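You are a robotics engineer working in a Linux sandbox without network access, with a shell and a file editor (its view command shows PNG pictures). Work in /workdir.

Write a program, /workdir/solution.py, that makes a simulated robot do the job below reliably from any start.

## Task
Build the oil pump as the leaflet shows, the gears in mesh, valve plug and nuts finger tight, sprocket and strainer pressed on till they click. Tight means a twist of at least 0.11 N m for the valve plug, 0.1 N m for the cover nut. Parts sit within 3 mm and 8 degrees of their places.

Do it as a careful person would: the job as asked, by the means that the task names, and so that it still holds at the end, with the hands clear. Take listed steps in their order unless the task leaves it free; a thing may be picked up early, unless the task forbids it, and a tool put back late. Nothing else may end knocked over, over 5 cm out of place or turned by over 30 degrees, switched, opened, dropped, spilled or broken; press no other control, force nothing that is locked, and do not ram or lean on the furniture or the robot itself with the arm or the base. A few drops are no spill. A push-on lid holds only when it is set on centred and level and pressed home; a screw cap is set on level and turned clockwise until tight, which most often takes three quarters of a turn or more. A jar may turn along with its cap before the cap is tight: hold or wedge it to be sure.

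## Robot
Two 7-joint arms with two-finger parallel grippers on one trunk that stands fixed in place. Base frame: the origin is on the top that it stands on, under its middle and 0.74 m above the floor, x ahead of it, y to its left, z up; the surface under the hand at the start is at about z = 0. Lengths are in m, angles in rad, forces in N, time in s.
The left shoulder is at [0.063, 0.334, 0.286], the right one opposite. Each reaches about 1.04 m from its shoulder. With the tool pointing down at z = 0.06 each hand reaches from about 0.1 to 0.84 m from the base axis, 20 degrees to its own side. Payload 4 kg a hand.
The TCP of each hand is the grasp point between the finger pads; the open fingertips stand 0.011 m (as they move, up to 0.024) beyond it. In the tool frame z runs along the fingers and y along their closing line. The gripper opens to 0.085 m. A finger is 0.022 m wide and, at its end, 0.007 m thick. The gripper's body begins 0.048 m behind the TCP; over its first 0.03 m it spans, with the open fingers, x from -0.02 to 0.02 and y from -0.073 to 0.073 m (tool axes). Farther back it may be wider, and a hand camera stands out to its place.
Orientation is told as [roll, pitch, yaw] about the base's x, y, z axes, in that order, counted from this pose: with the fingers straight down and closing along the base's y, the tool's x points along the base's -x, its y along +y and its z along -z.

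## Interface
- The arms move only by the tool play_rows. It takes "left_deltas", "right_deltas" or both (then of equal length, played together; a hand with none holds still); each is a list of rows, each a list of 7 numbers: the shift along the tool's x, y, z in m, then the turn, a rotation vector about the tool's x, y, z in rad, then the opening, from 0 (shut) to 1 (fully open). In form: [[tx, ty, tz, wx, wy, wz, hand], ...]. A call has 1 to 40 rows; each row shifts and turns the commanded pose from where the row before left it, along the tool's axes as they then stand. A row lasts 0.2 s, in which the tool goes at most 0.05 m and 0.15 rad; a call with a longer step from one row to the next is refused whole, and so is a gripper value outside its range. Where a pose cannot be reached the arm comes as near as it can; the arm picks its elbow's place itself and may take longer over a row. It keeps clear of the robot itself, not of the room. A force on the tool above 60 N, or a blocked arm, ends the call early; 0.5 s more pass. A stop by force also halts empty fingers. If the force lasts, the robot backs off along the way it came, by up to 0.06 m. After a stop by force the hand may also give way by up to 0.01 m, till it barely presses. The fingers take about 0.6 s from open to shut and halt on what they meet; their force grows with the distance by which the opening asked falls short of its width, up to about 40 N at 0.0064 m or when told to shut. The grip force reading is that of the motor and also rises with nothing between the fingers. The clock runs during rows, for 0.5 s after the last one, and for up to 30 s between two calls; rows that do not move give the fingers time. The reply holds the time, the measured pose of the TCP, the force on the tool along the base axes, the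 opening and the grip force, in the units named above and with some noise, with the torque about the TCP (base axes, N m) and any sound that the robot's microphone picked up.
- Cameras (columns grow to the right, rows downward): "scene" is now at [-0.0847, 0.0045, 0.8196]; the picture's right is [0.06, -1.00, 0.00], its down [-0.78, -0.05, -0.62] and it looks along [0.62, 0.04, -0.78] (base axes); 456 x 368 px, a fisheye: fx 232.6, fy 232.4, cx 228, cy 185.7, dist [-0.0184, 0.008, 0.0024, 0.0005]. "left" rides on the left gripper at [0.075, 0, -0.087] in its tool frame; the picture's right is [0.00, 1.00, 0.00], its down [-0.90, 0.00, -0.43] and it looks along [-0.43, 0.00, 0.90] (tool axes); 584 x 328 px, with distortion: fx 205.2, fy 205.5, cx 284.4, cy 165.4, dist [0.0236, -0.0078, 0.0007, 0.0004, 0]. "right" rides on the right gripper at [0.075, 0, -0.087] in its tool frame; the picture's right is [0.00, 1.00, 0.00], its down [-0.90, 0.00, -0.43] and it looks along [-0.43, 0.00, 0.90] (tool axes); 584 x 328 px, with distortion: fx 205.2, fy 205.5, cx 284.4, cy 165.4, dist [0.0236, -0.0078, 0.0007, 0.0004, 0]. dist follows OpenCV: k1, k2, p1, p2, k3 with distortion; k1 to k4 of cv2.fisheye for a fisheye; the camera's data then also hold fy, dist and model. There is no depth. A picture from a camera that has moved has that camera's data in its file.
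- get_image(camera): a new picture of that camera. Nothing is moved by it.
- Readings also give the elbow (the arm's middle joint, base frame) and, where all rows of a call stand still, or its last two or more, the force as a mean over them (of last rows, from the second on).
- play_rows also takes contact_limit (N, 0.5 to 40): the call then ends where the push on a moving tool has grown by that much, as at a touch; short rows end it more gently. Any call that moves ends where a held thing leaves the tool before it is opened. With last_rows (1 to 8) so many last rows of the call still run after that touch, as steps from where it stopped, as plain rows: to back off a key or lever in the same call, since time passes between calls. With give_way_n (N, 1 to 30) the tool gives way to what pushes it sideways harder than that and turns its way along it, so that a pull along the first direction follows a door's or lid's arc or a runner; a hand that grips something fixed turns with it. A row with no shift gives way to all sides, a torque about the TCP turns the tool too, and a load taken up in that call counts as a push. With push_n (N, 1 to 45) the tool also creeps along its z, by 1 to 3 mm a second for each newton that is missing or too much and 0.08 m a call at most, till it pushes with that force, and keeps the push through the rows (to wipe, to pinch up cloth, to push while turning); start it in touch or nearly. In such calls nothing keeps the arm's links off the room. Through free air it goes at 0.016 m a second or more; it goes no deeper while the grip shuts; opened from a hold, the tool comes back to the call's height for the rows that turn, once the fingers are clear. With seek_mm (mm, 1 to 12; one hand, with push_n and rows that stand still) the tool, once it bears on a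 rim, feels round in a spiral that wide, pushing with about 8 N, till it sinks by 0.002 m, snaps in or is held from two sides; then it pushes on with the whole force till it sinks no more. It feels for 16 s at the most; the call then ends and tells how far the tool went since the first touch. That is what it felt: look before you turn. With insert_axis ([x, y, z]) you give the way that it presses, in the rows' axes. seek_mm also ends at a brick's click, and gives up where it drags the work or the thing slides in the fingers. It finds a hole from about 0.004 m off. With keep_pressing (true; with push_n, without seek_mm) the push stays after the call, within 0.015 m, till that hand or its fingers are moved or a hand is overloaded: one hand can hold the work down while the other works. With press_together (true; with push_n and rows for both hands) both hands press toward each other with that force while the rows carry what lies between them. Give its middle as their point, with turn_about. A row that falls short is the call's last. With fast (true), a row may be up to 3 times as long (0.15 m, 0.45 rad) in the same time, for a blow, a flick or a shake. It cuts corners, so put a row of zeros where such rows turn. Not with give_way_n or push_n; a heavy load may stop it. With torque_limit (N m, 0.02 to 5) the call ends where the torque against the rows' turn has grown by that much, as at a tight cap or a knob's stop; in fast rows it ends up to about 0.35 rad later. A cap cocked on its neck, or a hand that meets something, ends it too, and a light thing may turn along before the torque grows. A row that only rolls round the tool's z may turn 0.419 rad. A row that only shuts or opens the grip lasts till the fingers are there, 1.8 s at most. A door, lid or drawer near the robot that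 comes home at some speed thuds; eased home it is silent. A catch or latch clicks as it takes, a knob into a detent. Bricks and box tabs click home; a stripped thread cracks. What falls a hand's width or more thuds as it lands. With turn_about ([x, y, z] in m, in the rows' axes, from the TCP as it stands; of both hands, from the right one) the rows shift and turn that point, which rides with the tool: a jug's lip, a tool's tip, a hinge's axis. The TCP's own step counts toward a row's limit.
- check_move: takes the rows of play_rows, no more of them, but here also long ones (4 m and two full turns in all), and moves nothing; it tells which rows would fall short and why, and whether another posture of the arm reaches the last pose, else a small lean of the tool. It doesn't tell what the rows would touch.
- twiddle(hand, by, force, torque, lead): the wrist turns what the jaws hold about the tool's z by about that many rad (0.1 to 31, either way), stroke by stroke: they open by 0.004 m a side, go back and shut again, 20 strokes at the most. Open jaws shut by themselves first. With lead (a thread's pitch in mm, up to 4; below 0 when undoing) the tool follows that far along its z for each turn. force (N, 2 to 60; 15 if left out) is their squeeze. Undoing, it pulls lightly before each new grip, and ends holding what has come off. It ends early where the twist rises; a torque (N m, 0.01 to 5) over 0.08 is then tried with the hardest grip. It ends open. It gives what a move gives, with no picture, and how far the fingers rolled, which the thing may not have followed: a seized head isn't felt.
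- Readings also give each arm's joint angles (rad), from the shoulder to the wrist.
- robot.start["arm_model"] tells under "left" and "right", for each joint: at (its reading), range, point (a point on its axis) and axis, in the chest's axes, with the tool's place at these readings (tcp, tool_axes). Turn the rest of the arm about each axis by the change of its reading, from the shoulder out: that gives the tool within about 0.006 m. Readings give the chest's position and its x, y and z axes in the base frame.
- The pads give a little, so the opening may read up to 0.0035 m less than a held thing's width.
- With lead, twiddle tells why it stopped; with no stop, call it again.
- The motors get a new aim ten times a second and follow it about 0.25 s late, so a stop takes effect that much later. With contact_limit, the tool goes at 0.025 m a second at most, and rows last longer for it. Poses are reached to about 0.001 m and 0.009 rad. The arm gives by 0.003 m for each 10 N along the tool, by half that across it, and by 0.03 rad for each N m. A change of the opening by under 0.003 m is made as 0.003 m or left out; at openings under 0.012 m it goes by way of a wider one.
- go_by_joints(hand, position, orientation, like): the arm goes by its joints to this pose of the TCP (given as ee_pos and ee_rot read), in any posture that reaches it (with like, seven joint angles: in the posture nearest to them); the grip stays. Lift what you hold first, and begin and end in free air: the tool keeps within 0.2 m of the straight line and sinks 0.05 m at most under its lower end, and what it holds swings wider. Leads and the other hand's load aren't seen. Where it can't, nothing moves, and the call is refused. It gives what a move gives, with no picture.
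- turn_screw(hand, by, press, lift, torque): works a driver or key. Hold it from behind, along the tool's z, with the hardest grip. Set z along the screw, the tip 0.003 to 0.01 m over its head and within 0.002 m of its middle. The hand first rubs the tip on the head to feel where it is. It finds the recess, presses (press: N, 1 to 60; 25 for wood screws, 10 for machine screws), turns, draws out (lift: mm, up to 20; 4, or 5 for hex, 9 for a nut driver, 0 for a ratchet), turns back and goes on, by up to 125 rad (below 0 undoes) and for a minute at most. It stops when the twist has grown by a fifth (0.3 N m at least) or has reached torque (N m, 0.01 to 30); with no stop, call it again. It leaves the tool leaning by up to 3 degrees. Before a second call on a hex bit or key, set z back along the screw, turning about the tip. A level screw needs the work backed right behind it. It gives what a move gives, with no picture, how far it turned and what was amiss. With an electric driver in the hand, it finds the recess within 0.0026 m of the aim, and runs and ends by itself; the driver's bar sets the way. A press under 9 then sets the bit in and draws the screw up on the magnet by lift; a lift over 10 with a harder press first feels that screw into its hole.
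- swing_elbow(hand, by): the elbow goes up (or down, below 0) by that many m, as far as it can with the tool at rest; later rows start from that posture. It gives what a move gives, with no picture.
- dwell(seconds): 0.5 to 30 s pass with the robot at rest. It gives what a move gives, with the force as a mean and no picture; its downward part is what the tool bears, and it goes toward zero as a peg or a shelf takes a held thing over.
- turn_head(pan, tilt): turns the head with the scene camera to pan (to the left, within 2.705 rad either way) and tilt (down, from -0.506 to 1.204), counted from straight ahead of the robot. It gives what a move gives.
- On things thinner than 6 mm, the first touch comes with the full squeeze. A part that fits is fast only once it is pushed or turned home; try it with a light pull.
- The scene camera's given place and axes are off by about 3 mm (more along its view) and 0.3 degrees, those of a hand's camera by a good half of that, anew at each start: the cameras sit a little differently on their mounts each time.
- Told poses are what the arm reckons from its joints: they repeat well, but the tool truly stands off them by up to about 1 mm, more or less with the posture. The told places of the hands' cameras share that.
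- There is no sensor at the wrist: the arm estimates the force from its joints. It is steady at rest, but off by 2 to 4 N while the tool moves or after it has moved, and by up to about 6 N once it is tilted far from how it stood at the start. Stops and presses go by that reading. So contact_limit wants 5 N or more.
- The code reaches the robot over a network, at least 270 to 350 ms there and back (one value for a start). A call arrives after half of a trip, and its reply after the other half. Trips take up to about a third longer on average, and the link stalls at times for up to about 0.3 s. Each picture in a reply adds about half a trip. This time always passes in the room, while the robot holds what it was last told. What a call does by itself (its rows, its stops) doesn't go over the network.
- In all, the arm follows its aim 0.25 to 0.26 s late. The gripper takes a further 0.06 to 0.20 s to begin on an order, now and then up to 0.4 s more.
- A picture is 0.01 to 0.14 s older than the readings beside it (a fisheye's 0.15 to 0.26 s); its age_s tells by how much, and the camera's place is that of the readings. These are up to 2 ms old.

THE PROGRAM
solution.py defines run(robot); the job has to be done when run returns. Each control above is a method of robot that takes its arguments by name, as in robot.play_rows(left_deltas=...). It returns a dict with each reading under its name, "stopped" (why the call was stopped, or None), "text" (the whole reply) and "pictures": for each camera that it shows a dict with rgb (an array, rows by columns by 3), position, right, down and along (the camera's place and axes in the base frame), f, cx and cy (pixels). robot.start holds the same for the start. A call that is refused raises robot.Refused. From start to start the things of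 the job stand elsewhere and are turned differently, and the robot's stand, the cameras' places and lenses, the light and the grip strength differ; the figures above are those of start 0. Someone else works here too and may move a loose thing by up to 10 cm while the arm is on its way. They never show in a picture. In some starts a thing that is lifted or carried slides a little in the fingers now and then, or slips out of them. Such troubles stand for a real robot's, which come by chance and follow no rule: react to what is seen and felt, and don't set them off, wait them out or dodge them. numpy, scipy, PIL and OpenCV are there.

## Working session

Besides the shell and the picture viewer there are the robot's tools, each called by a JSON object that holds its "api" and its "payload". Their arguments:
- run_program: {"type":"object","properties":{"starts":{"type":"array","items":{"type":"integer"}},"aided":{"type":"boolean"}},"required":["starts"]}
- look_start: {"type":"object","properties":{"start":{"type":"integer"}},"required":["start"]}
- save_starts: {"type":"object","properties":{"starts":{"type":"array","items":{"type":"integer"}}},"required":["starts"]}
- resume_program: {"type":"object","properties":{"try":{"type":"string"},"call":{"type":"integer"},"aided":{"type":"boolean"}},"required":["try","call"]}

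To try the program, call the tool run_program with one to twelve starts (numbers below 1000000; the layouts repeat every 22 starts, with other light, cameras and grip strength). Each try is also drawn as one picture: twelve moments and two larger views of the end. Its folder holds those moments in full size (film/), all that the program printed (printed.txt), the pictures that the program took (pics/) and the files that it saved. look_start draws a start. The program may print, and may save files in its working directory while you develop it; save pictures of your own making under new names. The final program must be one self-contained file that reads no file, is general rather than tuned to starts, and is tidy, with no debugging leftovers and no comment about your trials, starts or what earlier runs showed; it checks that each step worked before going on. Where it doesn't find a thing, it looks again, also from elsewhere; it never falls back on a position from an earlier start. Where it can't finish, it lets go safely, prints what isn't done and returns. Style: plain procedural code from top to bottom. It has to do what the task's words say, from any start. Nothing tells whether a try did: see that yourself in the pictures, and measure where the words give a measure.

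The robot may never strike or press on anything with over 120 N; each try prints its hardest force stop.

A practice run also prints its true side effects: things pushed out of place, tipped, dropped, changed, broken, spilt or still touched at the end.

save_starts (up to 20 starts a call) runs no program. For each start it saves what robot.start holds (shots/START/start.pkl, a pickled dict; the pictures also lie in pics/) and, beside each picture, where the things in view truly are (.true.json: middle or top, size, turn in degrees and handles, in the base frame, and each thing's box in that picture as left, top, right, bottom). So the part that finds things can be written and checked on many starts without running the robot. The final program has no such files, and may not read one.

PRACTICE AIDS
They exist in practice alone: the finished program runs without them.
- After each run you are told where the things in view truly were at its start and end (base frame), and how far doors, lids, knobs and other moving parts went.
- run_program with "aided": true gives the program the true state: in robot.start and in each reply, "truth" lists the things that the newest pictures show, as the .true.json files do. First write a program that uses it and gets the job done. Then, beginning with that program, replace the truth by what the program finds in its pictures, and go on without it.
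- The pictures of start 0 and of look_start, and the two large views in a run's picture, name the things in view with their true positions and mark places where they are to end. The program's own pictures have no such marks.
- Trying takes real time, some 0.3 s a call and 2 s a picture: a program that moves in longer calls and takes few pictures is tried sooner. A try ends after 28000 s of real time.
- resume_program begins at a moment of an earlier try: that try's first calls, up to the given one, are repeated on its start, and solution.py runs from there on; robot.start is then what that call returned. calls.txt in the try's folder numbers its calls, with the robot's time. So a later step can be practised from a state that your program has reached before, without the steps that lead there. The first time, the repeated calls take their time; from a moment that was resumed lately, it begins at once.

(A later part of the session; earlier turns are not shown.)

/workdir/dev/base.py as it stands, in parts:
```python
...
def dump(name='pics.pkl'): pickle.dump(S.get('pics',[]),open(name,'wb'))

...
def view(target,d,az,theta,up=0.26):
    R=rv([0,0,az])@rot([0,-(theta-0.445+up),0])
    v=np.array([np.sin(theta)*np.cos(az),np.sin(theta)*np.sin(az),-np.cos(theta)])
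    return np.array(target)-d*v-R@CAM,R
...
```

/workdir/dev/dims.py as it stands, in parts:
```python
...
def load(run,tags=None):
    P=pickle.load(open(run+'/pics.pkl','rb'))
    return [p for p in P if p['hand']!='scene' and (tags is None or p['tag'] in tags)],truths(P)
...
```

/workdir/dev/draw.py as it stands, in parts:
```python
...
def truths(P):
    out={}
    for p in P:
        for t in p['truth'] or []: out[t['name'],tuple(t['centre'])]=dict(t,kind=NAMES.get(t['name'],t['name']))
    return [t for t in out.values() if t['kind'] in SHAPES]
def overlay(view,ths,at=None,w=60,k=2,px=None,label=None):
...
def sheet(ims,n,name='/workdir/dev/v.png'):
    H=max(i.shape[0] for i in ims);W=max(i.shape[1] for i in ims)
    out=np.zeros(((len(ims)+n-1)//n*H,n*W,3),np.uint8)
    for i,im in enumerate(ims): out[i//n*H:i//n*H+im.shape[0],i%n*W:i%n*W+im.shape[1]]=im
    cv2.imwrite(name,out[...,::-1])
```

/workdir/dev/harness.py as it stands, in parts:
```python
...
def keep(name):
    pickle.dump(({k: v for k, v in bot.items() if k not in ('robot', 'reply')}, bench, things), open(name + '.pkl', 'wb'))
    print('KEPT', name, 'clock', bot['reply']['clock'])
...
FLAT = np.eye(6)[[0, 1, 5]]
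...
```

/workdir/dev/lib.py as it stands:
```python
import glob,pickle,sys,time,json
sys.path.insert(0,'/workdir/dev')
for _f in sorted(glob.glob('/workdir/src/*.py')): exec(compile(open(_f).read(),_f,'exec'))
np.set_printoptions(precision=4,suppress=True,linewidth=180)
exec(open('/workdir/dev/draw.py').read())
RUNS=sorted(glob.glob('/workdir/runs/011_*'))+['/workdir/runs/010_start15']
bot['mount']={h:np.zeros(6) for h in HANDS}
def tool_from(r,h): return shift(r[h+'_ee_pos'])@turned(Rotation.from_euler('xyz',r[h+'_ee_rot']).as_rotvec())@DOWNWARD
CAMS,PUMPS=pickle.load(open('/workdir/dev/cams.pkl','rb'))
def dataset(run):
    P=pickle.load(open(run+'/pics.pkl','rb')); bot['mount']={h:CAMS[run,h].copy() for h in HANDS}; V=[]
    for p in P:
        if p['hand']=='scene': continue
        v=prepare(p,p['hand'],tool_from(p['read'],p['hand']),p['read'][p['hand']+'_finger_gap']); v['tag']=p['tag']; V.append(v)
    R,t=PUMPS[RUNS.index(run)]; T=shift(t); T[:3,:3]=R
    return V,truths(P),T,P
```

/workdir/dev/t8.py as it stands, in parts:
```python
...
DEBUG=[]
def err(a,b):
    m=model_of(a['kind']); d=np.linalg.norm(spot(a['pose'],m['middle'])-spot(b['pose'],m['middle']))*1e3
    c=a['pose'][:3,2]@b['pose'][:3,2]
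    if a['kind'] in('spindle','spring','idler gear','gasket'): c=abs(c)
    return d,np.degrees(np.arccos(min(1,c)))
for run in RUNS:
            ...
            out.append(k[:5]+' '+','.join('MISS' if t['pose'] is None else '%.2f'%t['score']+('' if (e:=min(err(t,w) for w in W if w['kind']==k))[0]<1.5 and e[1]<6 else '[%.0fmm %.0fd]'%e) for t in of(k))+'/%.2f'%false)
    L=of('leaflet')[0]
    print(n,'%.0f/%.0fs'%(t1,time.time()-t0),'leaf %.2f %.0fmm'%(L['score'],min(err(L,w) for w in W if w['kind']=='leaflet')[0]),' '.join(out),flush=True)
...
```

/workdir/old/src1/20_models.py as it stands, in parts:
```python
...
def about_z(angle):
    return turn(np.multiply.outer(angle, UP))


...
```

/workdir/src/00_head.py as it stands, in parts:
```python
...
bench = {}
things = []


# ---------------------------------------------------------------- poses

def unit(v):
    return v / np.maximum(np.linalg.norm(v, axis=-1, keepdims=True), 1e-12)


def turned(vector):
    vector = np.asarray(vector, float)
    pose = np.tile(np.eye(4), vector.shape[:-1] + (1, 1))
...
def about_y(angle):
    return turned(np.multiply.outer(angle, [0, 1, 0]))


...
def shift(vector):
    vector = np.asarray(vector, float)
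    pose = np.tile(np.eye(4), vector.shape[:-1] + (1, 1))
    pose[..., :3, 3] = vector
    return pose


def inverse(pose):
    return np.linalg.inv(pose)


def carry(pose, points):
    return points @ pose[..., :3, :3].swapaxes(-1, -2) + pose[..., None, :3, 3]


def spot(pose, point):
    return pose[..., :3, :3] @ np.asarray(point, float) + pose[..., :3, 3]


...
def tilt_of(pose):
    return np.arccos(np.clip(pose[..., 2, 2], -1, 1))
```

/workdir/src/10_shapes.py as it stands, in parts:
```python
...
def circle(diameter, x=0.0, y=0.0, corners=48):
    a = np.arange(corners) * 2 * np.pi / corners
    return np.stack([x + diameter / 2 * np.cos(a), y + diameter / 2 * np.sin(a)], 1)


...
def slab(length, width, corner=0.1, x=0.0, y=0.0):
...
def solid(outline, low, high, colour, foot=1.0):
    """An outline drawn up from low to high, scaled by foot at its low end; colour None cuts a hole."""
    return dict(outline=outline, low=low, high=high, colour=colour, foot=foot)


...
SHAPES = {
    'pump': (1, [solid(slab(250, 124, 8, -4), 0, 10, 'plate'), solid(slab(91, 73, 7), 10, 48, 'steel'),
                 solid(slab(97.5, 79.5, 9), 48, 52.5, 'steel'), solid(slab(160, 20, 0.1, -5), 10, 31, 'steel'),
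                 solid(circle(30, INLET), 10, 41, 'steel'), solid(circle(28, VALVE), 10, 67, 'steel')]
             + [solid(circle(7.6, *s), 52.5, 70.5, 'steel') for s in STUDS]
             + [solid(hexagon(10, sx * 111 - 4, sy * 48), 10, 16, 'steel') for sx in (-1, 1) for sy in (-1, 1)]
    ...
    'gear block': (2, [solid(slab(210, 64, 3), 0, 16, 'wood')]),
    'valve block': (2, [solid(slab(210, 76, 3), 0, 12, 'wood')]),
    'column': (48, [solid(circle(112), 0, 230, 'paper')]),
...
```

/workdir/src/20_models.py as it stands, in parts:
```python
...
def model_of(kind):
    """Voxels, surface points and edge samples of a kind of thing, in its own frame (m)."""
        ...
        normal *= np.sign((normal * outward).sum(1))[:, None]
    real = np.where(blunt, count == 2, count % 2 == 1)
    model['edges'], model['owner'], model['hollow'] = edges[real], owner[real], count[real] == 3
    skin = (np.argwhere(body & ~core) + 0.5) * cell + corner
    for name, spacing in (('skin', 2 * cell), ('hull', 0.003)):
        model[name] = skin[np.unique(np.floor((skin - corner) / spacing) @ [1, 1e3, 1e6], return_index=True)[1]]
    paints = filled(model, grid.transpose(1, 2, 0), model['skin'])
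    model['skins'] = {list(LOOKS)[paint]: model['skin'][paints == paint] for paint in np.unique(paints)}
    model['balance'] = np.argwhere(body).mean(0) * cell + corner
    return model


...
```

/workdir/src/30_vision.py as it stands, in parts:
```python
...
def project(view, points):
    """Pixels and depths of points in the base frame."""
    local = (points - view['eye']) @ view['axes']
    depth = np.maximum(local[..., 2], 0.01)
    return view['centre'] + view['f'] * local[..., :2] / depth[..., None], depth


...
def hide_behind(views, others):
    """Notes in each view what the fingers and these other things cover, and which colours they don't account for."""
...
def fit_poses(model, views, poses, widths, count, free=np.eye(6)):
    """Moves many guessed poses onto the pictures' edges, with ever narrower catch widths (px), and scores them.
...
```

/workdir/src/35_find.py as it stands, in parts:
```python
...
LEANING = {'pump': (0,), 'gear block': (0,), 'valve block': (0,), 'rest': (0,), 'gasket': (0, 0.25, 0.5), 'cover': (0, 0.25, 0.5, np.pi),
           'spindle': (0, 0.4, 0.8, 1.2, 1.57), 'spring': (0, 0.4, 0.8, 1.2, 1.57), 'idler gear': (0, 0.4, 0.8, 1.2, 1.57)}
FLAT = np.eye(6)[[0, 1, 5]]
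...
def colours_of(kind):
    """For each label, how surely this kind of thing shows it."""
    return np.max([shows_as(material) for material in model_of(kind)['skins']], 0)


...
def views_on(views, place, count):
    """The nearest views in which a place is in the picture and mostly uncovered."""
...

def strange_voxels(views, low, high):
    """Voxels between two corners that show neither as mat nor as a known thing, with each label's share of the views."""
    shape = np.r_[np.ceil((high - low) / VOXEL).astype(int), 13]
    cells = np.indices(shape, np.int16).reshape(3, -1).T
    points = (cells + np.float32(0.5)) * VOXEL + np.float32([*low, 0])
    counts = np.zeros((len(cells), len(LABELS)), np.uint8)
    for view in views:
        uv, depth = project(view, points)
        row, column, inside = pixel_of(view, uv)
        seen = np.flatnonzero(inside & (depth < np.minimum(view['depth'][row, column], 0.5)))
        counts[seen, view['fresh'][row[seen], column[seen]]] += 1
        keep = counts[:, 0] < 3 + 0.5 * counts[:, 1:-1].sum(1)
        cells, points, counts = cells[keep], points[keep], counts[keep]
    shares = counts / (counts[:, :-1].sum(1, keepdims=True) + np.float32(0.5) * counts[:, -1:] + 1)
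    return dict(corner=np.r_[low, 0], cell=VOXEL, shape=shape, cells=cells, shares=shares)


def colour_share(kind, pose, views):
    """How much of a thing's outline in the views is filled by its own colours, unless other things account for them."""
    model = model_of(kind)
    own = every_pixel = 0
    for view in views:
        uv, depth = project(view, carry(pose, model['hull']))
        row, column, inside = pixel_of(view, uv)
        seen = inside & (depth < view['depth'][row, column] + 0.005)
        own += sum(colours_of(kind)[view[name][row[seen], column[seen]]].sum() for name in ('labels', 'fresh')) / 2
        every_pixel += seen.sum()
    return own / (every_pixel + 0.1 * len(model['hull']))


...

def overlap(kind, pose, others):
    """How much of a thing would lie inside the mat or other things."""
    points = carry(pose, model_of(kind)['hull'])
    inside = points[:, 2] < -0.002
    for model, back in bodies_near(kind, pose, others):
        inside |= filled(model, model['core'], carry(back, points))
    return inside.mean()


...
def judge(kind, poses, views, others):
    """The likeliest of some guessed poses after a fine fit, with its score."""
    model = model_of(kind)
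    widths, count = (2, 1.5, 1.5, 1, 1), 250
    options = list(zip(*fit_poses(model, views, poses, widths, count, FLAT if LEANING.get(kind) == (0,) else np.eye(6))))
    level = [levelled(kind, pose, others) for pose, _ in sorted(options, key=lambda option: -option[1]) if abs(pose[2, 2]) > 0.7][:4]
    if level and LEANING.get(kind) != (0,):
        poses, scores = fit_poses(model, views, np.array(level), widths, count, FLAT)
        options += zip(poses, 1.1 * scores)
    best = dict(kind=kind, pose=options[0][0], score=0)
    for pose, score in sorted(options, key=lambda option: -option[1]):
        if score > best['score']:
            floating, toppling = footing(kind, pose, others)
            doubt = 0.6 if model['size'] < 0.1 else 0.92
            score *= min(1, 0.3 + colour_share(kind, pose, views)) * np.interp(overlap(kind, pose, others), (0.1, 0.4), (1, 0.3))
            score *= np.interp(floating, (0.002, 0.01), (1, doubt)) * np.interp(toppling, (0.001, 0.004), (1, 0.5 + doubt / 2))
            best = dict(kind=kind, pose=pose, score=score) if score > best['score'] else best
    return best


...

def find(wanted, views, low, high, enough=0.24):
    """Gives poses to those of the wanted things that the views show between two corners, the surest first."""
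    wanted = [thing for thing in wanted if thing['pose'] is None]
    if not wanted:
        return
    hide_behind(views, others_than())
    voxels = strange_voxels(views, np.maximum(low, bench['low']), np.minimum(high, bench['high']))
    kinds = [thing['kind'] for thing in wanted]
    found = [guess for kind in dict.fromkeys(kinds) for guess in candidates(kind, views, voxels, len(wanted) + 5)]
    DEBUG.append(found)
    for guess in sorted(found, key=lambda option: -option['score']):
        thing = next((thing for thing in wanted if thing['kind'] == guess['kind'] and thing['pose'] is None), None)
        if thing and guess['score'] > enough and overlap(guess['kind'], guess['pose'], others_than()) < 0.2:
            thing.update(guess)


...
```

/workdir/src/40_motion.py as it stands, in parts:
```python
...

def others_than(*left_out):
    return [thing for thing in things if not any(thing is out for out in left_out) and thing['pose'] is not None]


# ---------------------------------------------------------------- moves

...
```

```bash
cd /workdir && python3 - <<'EOF'
p='/workdir/src/20_models.py'; s=open(p).read()
s=s.replace("""    model['balance'] = np.argwhere(body).mean(0) * cell + corner
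""","""    bulk = (np.argwhere(body) + 0.5) * cell + corner
    model['balance'], model['bulk'] = bulk.mean(0), bulk[np.random.default_rng(0).integers(len(bulk), size=400)]
""")
open(p,'w').write(s)
p='/workdir/src/35_find.py'; s=open(p).read()
s=s.replace("""    points = carry(pose, model_of(kind)['hull'])
    inside = points[:, 2] < -0.002""","""    points = carry(pose, model_of(kind)['bulk'])
    inside = points[:, 2] < -0.002""")
s=s.replace("""'idler gear': (0, 0.4, 0.8, 1.2, 1.57)}""","""'idler gear': (0, 0.4, 0.8, 1.2, 1.57),
           'piston': (0, 0.4, 0.8, 1.2, 1.57)}
TWO_FACED = ('spindle', 'idler gear', 'spring', 'gasket')""")
s=s.replace("""    for pose, score in sorted(options, key=lambda option: -option[1]):
        if score > best['score']:
""","""    for pose, score in sorted(options, key=lambda option: -option[1]):
        if kind in TWO_FACED and pose[2, 2] < 0:
            pose = pose @ shift(2 * model['middle']) @ about_y(np.pi) @ about_z(np.pi)
        score *= 1 - (0.12 if kind == 'piston' else 0.06) * tilt_of(pose)
        if score > best['score']:
""").replace("enough=0.24","enough=0.2")
open(p,'w').write(s)
p='/workdir/dev/t8.py'; s=open(p).read()
s=s.replace("np.arccos(min(1,c))","np.arccos(np.clip(c,-1,1))").replace("    L=of('leaflet')[0]","""    L=of('leaflet')[0]; ims=[]
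    for t in things[4:]:
        if t['pose'] is not None and t['kind']!='leaflet' and ((e:=min(err(t,w) for w in W if w['kind']==t['kind']))[0]>3 or e[1]>8 or t['score']<0.3):
            c=spot(t['pose'],model_of(t['kind'])['middle']); hide_behind(V,[])
            ims.append([overlay(v,[t],c,w=32,px=200,label='%s %s %.2f'%(n,t['kind'],t['score'])) for v in views_on(V,c,4)])
    pickle.dump(ims,open('/tmp/ims_%s.pkl'%n,'wb'))""")
open(p,'w').write(s)
EOF
cat > dev/t8.sh <<'EOF'
cd /workdir; export OMP_NUM_THREADS=1 OPENBLAS_NUM_THREADS=1; rm -f /tmp/ims_*; (python3 dev/t8.py 0 1 5 6 14 15 > /tmp/a.txt 2>&1 &  python3 dev/t8.py 2 8 7 9 20 > /tmp/b.txt 2>&1; wait); cat /tmp/a.txt /tmp/b.txt
python3 - <<'EOF2'
exec(open('/workdir/dev/lib.py').read())
ims=[i for f in sorted(glob.glob('/tmp/ims_*')) for r in pickle.load(open(f,'rb')) for i in (r+[r[0]*0]*4)[:4]]
sheet(ims,8)
EOF2
EOF
sh dev/t8.sh | sed 's/leaf.*pump/pump/; s/gear  .*rest/rest/'
```

```text
0 1/30s pump 0.51/0.11 gaske 0.68/0.00 cover 0.55/0.42 rest 0.54,0.40/0.30 strai 0.49/0.47 sproc 0.45/0.22 drive 0.46/0.22 idler 0.50/0.30 spind 0.57/0.25 sprin 0.52[2mm 3d]/0.06 plug 0.53/0.31 pisto 0.67[2mm 1d]/0.51 nut 0.60,0.59,0.57,0.54/0.35
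1 1/27s pump 0.43/0.14 gaske 0.58[2mm 1d]/0.25 cover 0.49/0.16 rest 0.64,0.34/0.46 strai 0.45/0.14 sproc 0.45/0.17 drive 0.39/0.33 idler 0.42/0.21 spind 0.46/0.33 sprin 0.47/0.15 plug 0.54/0.31 pisto 0.42[4mm 4d]/0.42 nut 0.55,0.55,0.54,0.47/0.37
14 1/28s pump 0.49/0.11 gaske 0.62/0.21 cover 0.57/0.21 rest 0.47,0.42/0.33 strai 0.53/0.32 sproc 0.49/0.14 drive 0.49/0.21 idler 0.39[5mm 23d]/0.39 spind 0.43[639mm 0d]/0.43 sprin 0.62/0.11 plug 0.57/0.25 pisto 0.56/0.36 nut 0.54,0.50,0.44,0.37[2mm 0d]/0.30
5 1/23s pump 0.52/0.16 gaske 0.64/0.24 cover 0.67/0.17 rest 0.54,0.37/0.25 strai 0.47/0.21 sproc 0.49/0.19 drive 0.43/0.48 idler 0.56/0.23 spind 0.55[552mm 67d]/0.55 sprin 0.53/0.07 plug 0.62/0.32 pisto 0.71/0.39 nut 0.56,0.54,0.48,MISS/0.40
6 1/23s pump 0.42/0.11 gaske 0.69/0.00 cover 0.68/0.32 rest 0.41,0.39/0.23 strai 0.41/0.15 sproc 0.42/0.24 drive 0.45/0.23 idler 0.45/0.30 spind 0.63/0.30 sprin 0.50/0.07 plug 0.54/0.30 pisto 0.65[3mm 3d]/0.41 nut 0.48,0.45,0.45[2mm 4d],0.35[2mm 19d]/0.41
15 1/25s pump 0.51/0.15 gaske 0.62/0.29 cover 0.65[2mm 0d]/0.25 rest 0.55,0.39/0.18 strai 0.45/0.20 sproc 0.24/0.24 drive 0.50/0.35 idler 0.40/0.27 spind 0.53[334mm 8d]/0.53 sprin 0.57/0.00 plug 0.48[3mm 61d]/0.48 pisto 0.52/0.51 nut 0.57,0.56,0.51,0.40/0.47
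2 1/32s pump 0.46/0.16 gaske 0.61/0.25 cover 0.53/0.46 rest 0.53,0.43/0.43 strai 0.52/0.25 sproc 0.25/0.18 drive 0.55/0.32 idler 0.46[2mm 10d]/0.32 spind 0.57[248mm 84d]/0.57 sprin 0.52/0.08 plug 0.50[2mm 2d]/0.26 pisto 0.62/0.40 nut 0.44,0.43[1mm 36d],0.42[2mm 3d],0.37[1mm 17d]/0.43
20 1/28s pump 0.54/0.15 gaske 0.53/0.19 cover 0.75/0.29 rest 0.48,0.33/0.27 strai 0.46/0.20 sproc 0.36/0.15 drive 0.51/0.21 idler 0.42/0.32 spind 0.65/0.29 sprin 0.50/0.08 plug 0.57/0.27 pisto 0.50/0.39 nut 0.56,0.56,0.54,0.34[1mm 9d]/0.31
7 1/27s pump 0.49/0.11 gaske 0.62/0.25 cover 0.56/0.22 rest 0.47,0.37/0.35 strai 0.45/0.15 sproc 0.47/0.14 drive 0.43/0.36 idler 0.46/0.24 spind 0.57/0.44 sprin 0.46/0.04 plug 0.54/0.32 pisto 0.61/0.42 nut 0.57,0.55,0.54,0.50/0.35
8 1/24s pump 0.45/0.14 gaske 0.60/0.20 cover 0.60/0.23 rest 0.55,0.32/0.27 strai 0.33/0.20 sproc 0.51/0.15 drive 0.29/0.22 idler 0.49/0.25 spind 0.35/0.21 sprin 0.48/0.08 plug 0.60/0.30 pisto 0.63/0.56 nut 0.56,0.55,0.55,0.47[3mm 3d]/0.37
9 1/25s pump 0.47/0.15 gaske 0.67/0.21 cover 0.56/0.20 rest 0.61,0.39/0.40 strai 0.53/0.21 sproc 0.41/0.16 drive 0.55/0.24 idler 0.55/0.28 spind 0.54/0.33 sprin 0.58/0.11 plug 0.61/0.34 pisto 0.63/0.44 nut 0.55,0.55,0.54,0.52/0.34
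```

View /workdir/dev/v.png

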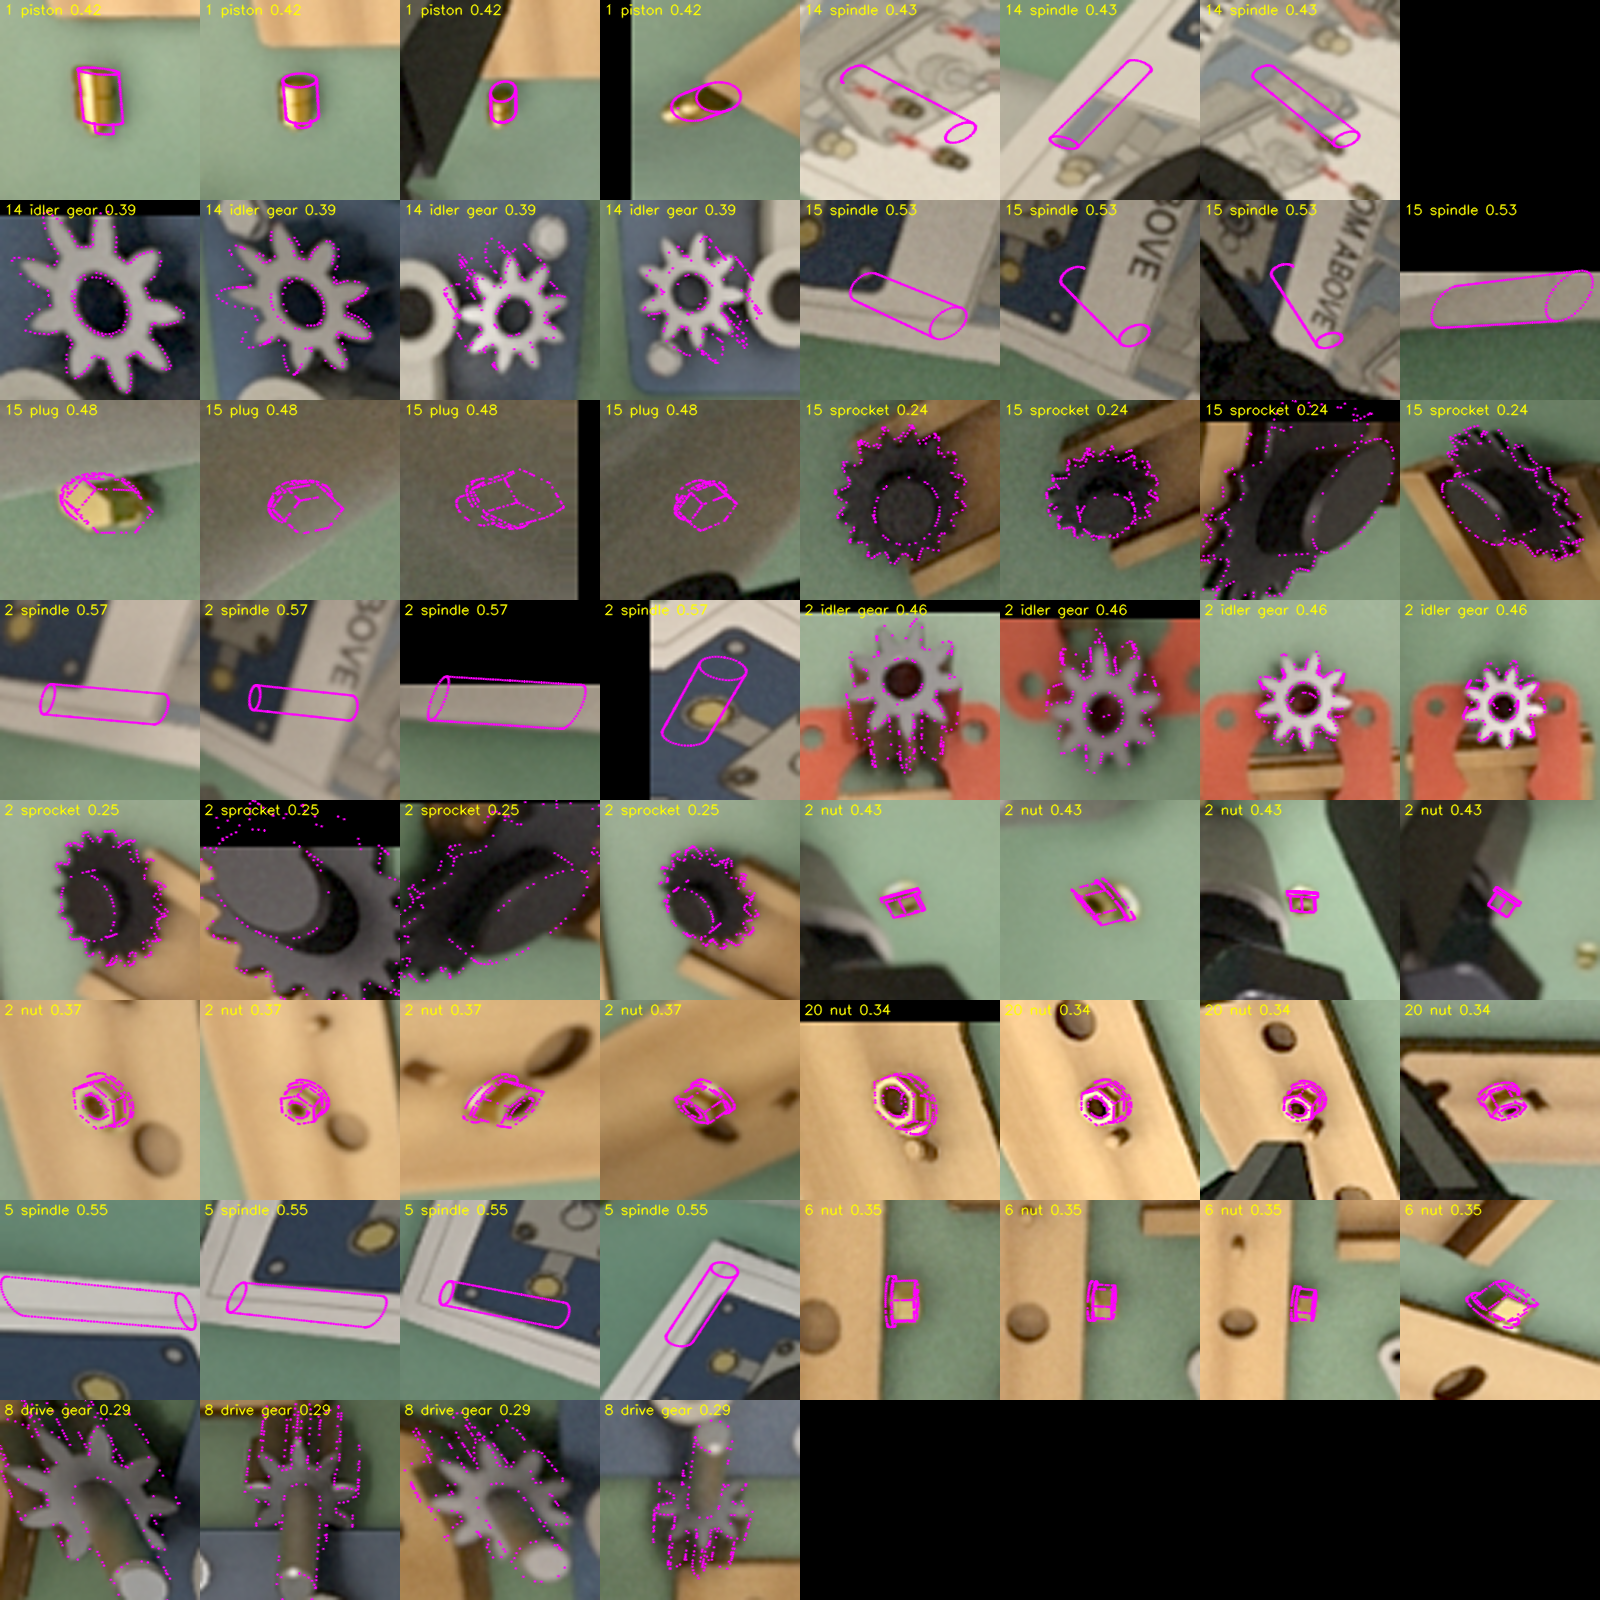

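```bash
cd /workdir && python3 - <<'EOF'
exec(open('/workdir/dev/lib.py').read())
for run in RUNS:
    P=pickle.load(open(run+'/pics.pkl','rb')); T=truths(P)
    print(run[-8:],[(t['kind'][:5],t['centre'][2],t['tilt']) for t in T if t['kind'] in('nut','plug','piston','spring','spindle','idler gear','drive gear') and t['centre'][2]-t['size'][2]/2>0.003])
print([(t['kind'],t['size']) for t in T])
EOF
```

```text
1_start0 [('idler', 0.018, 23), ('sprin', 0.022, 0), ('nut', 0.015, 0)]
1_start1 []
_start14 [('idler', 0.022, 0), ('nut', 0.015, 0)]
1_start2 [('idler', 0.018, 25), ('nut', 0.015, 0), ('sprin', 0.022, 0), ('nut', 0.017, 0)]
_start20 [('idler', 0.03, 0), ('nut', 0.017, 0)]
1_start5 [('nut', 0.017, 0)]
1_start6 [('idler', 0.017, 20), ('nut', 0.015, 0)]
1_start7 [('sprin', 0.022, 0)]
1_start8 [('nut', 0.015, 0)]
1_start9 []
_start15 [('idler', 0.022, 0), ('nut', 0.015, 0), ('nut', 0.009, 46), ('nut', 0.015, 0)]
[('spindle', [0.012, 0.012, 0.045]), ('idler gear', [0.036, 0.037, 0.024]), ('drive gear', [0.036, 0.037, 0.074]), ('piston', [0.014, 0.014, 0.024]), ('gasket', [0.098, 0.08, 0.002]), ('cover', [0.098, 0.08, 0.021]), ('plug', [0.023, 0.022, 0.021]), ('nut', [0.017, 0.017, 0.01]), ('nut', [0.017, 0.017, 0.01]), ('sprocket', [0.05, 0.05, 0.019]), ('strainer', [0.048, 0.047, 0.058]), ('gear block', [0.21, 0.064, 0.016]), ('rest', [0.066, 0.092, 0.016]), ('leaflet', [0.42, 0.193, 0.265]), ('rest', [0.066, 0.092, 0.016]), ('spring', [0.013, 0.013, 0.024]), ('nut', [0.017, 0.017, 0.01]), ('nut', [0.017, 0.017, 0.01]), ('valve block', [0.21, 0.076, 0.024])]
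```

```bash
cd /workdir && python3 - <<'EOF'
p='/workdir/src/10_shapes.py'; s=open(p).read()
s=s.replace("[solid(slab(210, 76, 3), 0, 12, 'wood')]","[solid(slab(210, 76, 3), 0, 12, 'wood'), solid(circle(7), 12, 24, 'wood')]")
open(p,'w').write(s)
p='/workdir/src/35_find.py'; s=open(p).read()
s=s.replace("""def overlap(kind, pose, others):
    \"\"\"How much of a thing would lie inside the mat or other things.\"\"\"
    points = carry(pose, model_of(kind)['bulk'])
    inside = points[:, 2] < -0.002
""","""def overlap(kind, pose, others):
    \"\"\"How much of a thing would lie inside the mat or other things.\"\"\"
    points = carry(pose, model_of(kind)['bulk'])
    inside = (points[:, 2] < -0.002) | behind_leaflet(points)
""")
s=s.replace("""def strange_voxels(""","""def behind_leaflet(points):
    local = carry(inverse(of_kind('leaflet')[0]['pose']), points)
    return (local[:, 2] < 0.003) & (np.abs(local[:, 1]) < 0.225)


def strange_voxels(""")
s=s.replace("""    counts = np.zeros((len(cells), len(LABELS)), np.uint8)
""","""    keep = ~behind_leaflet(points)
    cells, points, counts = cells[keep], points[keep], np.zeros((keep.sum(), len(LABELS)), np.uint8)
""")
s=s.replace("own += sum(colours_of(kind)[view[name][row[seen], column[seen]]].sum() for name in ('labels', 'fresh')) / 2","own += sum(weight * colours_of(kind)[view[name][row[seen], column[seen]]].sum() for name, weight in (('labels', 0.4), ('fresh', 0.6)))")
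open(p,'w').write(s)
p='/workdir/src/00_head.py'; s=open(p).read()
s=s.replace("""things = []

""","""things = []


def of_kind(*kinds):
    return [thing for thing in things if thing['kind'] in kinds]


def others_than(*left_out):
    return [thing for thing in things if not any(thing is out for out in left_out) and thing['pose'] is not None]

""")
open(p,'w').write(s)
p='/workdir/src/40_motion.py'; s=open(p).read()
s=s.replace("""def others_than(*left_out):
    return [thing for thing in things if not any(thing is out for out in left_out) and thing['pose'] is not None]


""","")
open(p,'w').write(s)
p='/workdir/dev/t8.py'; s=open(p).read()
s=s.replace("    L=of('leaflet')[0]; ims","""    if 'MISS' in ' '.join(out):
        for w in W:
            if w['kind']=='nut': print([('%.2f'%g['score'],'%.0f %.0f'%err(g,w),'%.2f'%overlap('nut',g['pose'],of('valve block','pump'))) for g in DEBUG[0] if g['kind']=='nut' and err(g,w)[0]<15])
    L=of('leaflet')[0]; ims""")
open(p,'w').write(s)
EOF
python3 dev/t8.py 5 2>&1 | tail; cat > dev/t10.py <<'EOF'
exec(open('/workdir/dev/lib.py').read())
V,T,pump,P=dataset(RUNS[0]); W=pickle.load(open('/workdir/dev/found_0.pkl','rb'))
sheet([overlay(V[k],[w for w in W if w['kind'] in('column','valve block')],k=1.5) for k in (0,3,10,11)],2)
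EOF
python3 dev/t10.py
```

```text
[('0.56', '1 0', '0.00')]
[('0.48', '0 0', '0.00'), ('0.47', '0 0', '0.00')]
[]
[('0.54', '0 0', '0.00'), ('0.36', '2 68', '0.10')]
5 1/29s leaf 0.54 2mm pump 0.52/0.16 gaske 0.64/0.24 cover 0.67/0.17 gear  0.81/0.58 valve 0.74/0.45 rest 0.54,0.37/0.25 strai 0.47/0.21 sproc 0.49/0.19 drive 0.43/0.48 idler 0.56/0.23 spind 0.33[191mm 18d]/0.33 sprin 0.53/0.06 plug 0.62/0.32 pisto 0.71/0.39 nut 0.56,0.54,0.48,MISS/0.40
```

View /workdir/dev/v.png

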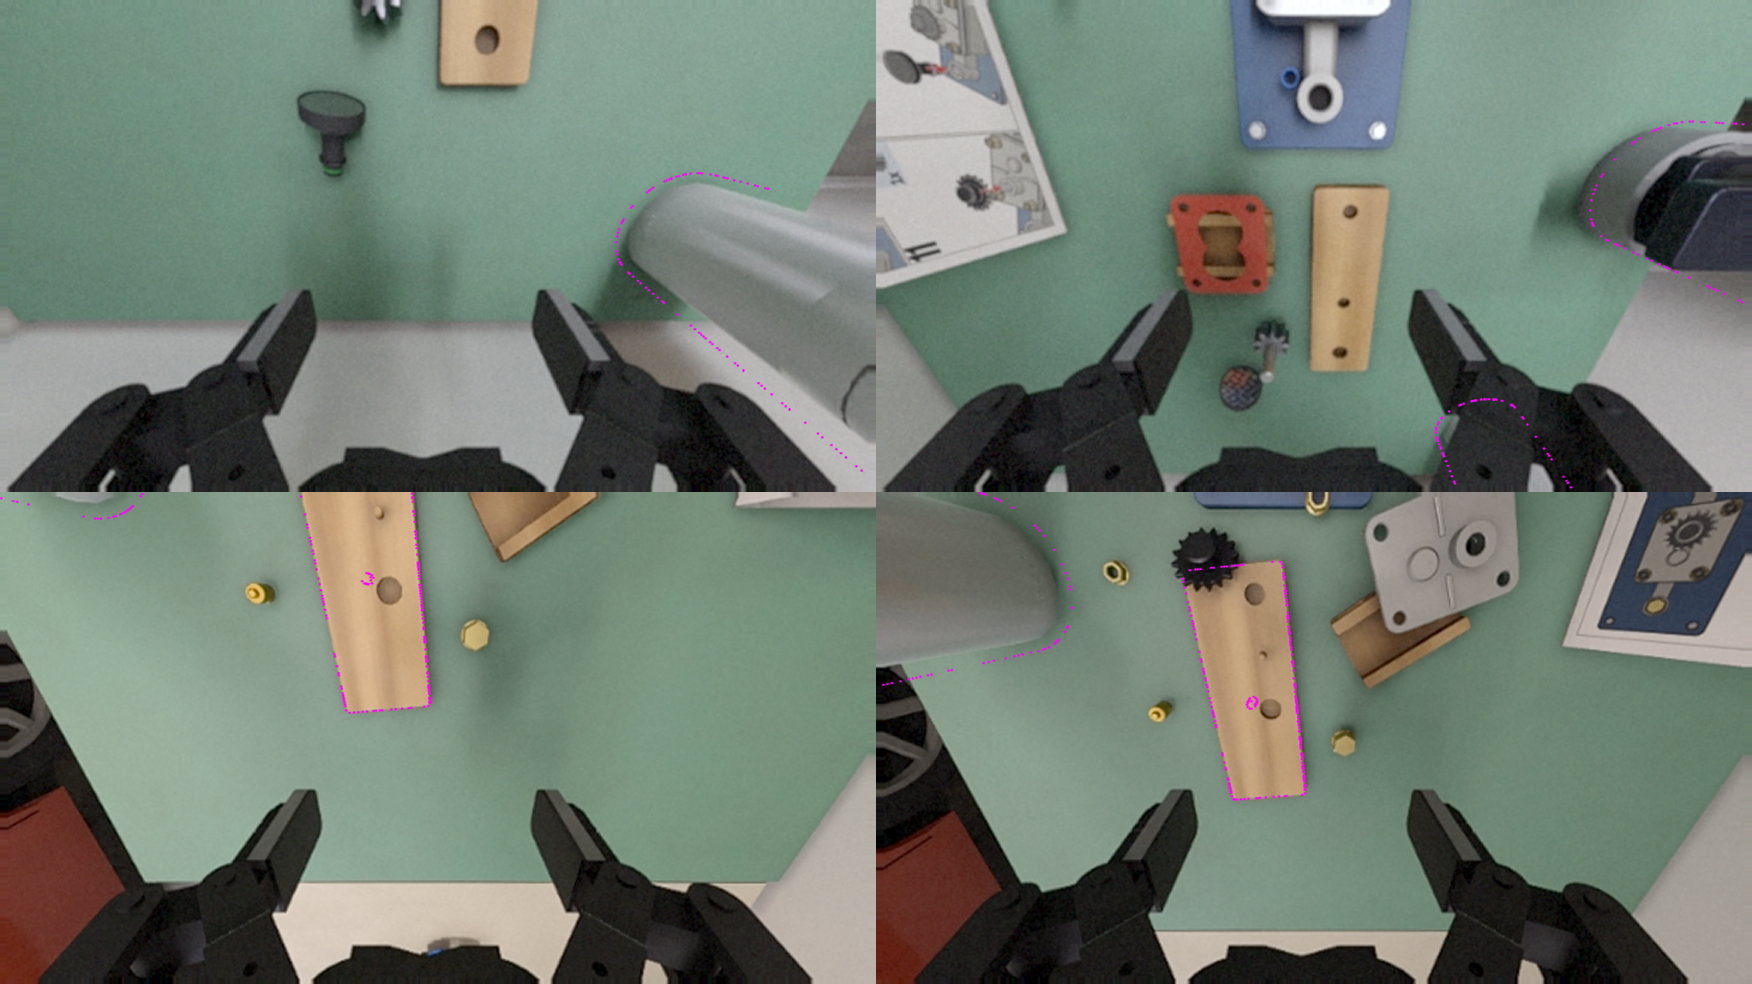

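```bash
cd /workdir && cat > dev/t10.py <<'EOF'
exec(open('/workdir/dev/lib.py').read())
PAL=np.array([[0,90,0],[200,200,200],[0,0,0],[40,60,140],[0,120,255],[200,130,60],[255,255,0],[255,0,0],[120,0,120],[70,70,70]],np.uint8)
run=[r for r in RUNS if r.endswith('start5')][0]
V,T,pump,P=dataset(run); things[:]=pickle.load(open('/workdir/dev/found_5.pkl','rb')); _,W=pickle.load(open('/workdir/dev/seed_5.pkl','rb'))
bench.update(high=np.array([pump[0,3]+0.46,pump[1,3]+0.6]),low=np.array([pump[0,3]-0.34,pump[1,3]-0.6]))
hide_behind(V,[t for t in others_than() if t['kind'] not in('spindle','nut','plug','piston','spring')])
ims=[]
for w in [w for w in W if w['kind']=='spindle' or (w['kind']=='nut' and w['pose'][2,3]>0.008)]:
    c=spot(w['pose'],model_of(w['kind'])['middle']); print(w['kind'],c)
    for v in views_on(V,c,4):
        ims+=[overlay(v,[],c,w=32,px=200),overlay(dict(v,rgb=PAL[v['fresh']]),[],c,w=32,px=200)]
sheet(ims,8); top=cv2.imread('/workdir/dev/v.png')
outs=[]
for kind,z in (('valve block',0.012),('gear block',0.016)):
    b=of_kind(kind)[0]; X,Y=np.meshgrid(np.arange(-110,110,1/3.6),np.arange(-45,45,1/3.6)); pts=carry(b['pose'],np.c_[X.ravel()/1e3,Y.ravel()/1e3,np.full(X.size,z)])
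    o=np.median([cv2.remap(v['rgb'],*project(v,pts)[0].astype(np.float32).T.reshape(2,*X.shape),cv2.INTER_LINEAR) for v in views_on(V,b['pose'][:3,3],5)],0).astype(np.uint8)
    o[::36,:,2]=200; o[:,::36,2]=200; outs.append(cv2.resize(o,(800,324))[...,::-1])
cv2.imwrite('/workdir/dev/v.png',np.vstack([top,np.hstack(outs)]))
EOF
python3 dev/t10.py
```

```text
nut [ 0.276  -0.3967  0.017 ]
spindle [ 0.0956 -0.0249  0.023 ]
```

View /workdir/dev/v.png

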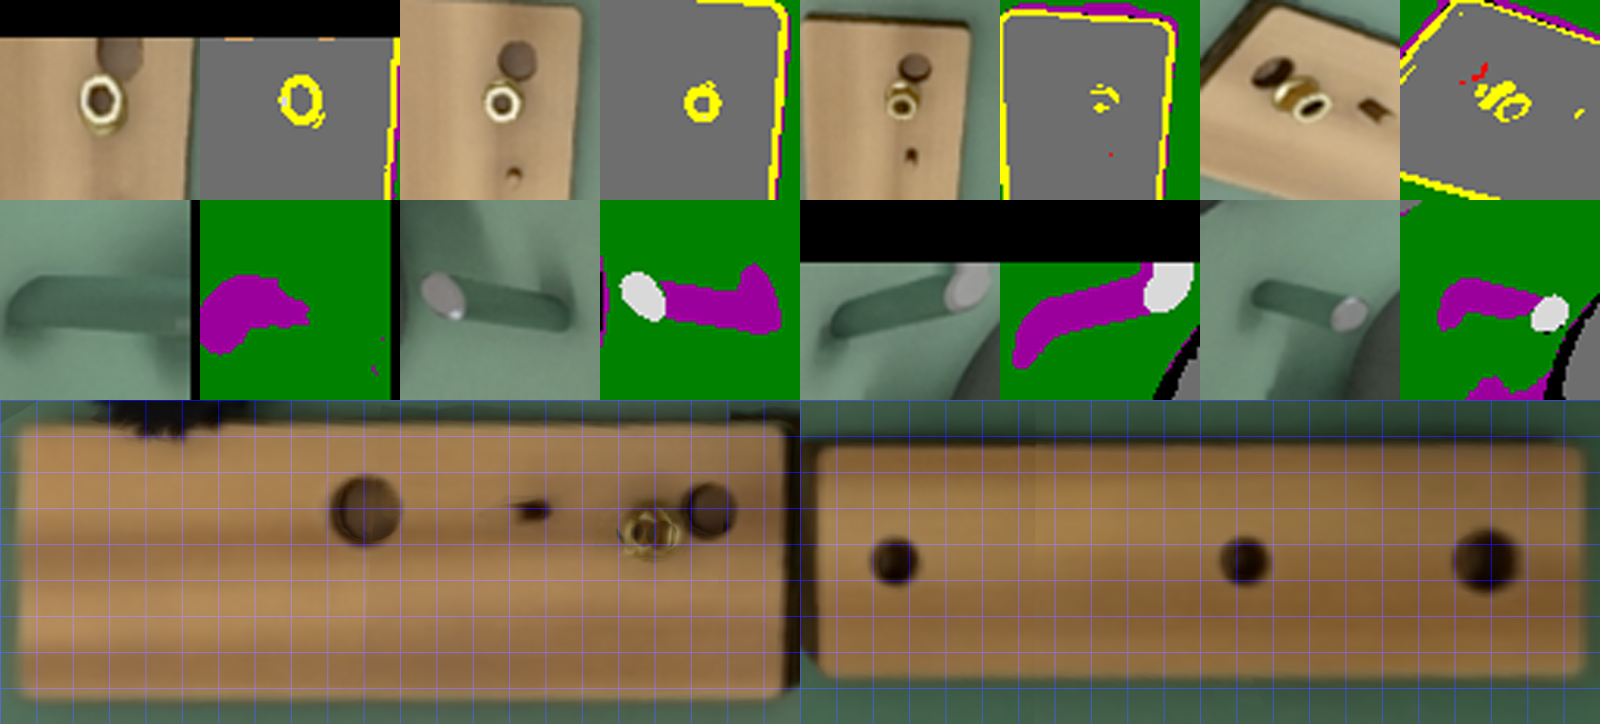

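```bash
cd /workdir && cat > dev/t10.py <<'EOF'
exec(open('/workdir/dev/lib.py').read())
for run in (RUNS[0],RUNS[3],RUNS[-1]):
    V,T,pump,P=dataset(run)
    for c in ((0.06,0.33,0),(0.06,-0.33,0),(-0.02,0,0)):
        out=[]
        for d in range(84,150,6):
            SHAPES['c%d'%d]=(48,[solid(circle(d),0,60,'paper')]); m=model_of('c%d'%d)
            vs=views_on(V,np.array(c)+[0.04,0,0.02],6)
            G=shift(np.array(c)+[[x,y,0] for x in(-.015,0,.015) for y in(-.01,0,.01)]); G,s=fit_poses(m,vs,G,[6,4,3,2,1.5,1],250,FLAT[:2]); out.append((round(s.max(),2),d,(G[s.argmax(),:2,3]*1e3).round().tolist()))
        print(run[-3:],sorted(out)[-2:])
EOF
python3 dev/t10.py
```

```text
rt0 [(np.float64(0.25), 96, [51.0, 333.0]), (np.float64(0.25), 108, [55.0, 337.0])]
rt0 [(np.float64(0.17), 90, [61.0, -330.0]), (np.float64(0.18), 96, [56.0, -334.0])]
rt0 [(np.float64(0.27), 96, [1.0, -3.0]), (np.float64(0.32), 102, [-2.0, -0.0])]
rt2 [(np.float64(0.21), 102, [53.0, 332.0]), (np.float64(0.22), 90, [60.0, 331.0])]
rt2 [(np.float64(0.18), 96, [61.0, -334.0]), (np.float64(0.2), 90, [52.0, -334.0])]
rt2 [(np.float64(0.24), 96, [0.0, -1.0]), (np.float64(0.3), 102, [-4.0, -2.0])]
t15 [(np.float64(0.23), 90, [62.0, 330.0]), (np.float64(0.23), 96, [58.0, 330.0])]
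t15 [(np.float64(0.13), 90, [60.0, -330.0]), (np.float64(0.13), 96, [57.0, -331.0])]
t15 [(np.float64(0.2), 96, [0.0, -1.0]), (np.float64(0.2), 102, [-2.0, 2.0])]
```

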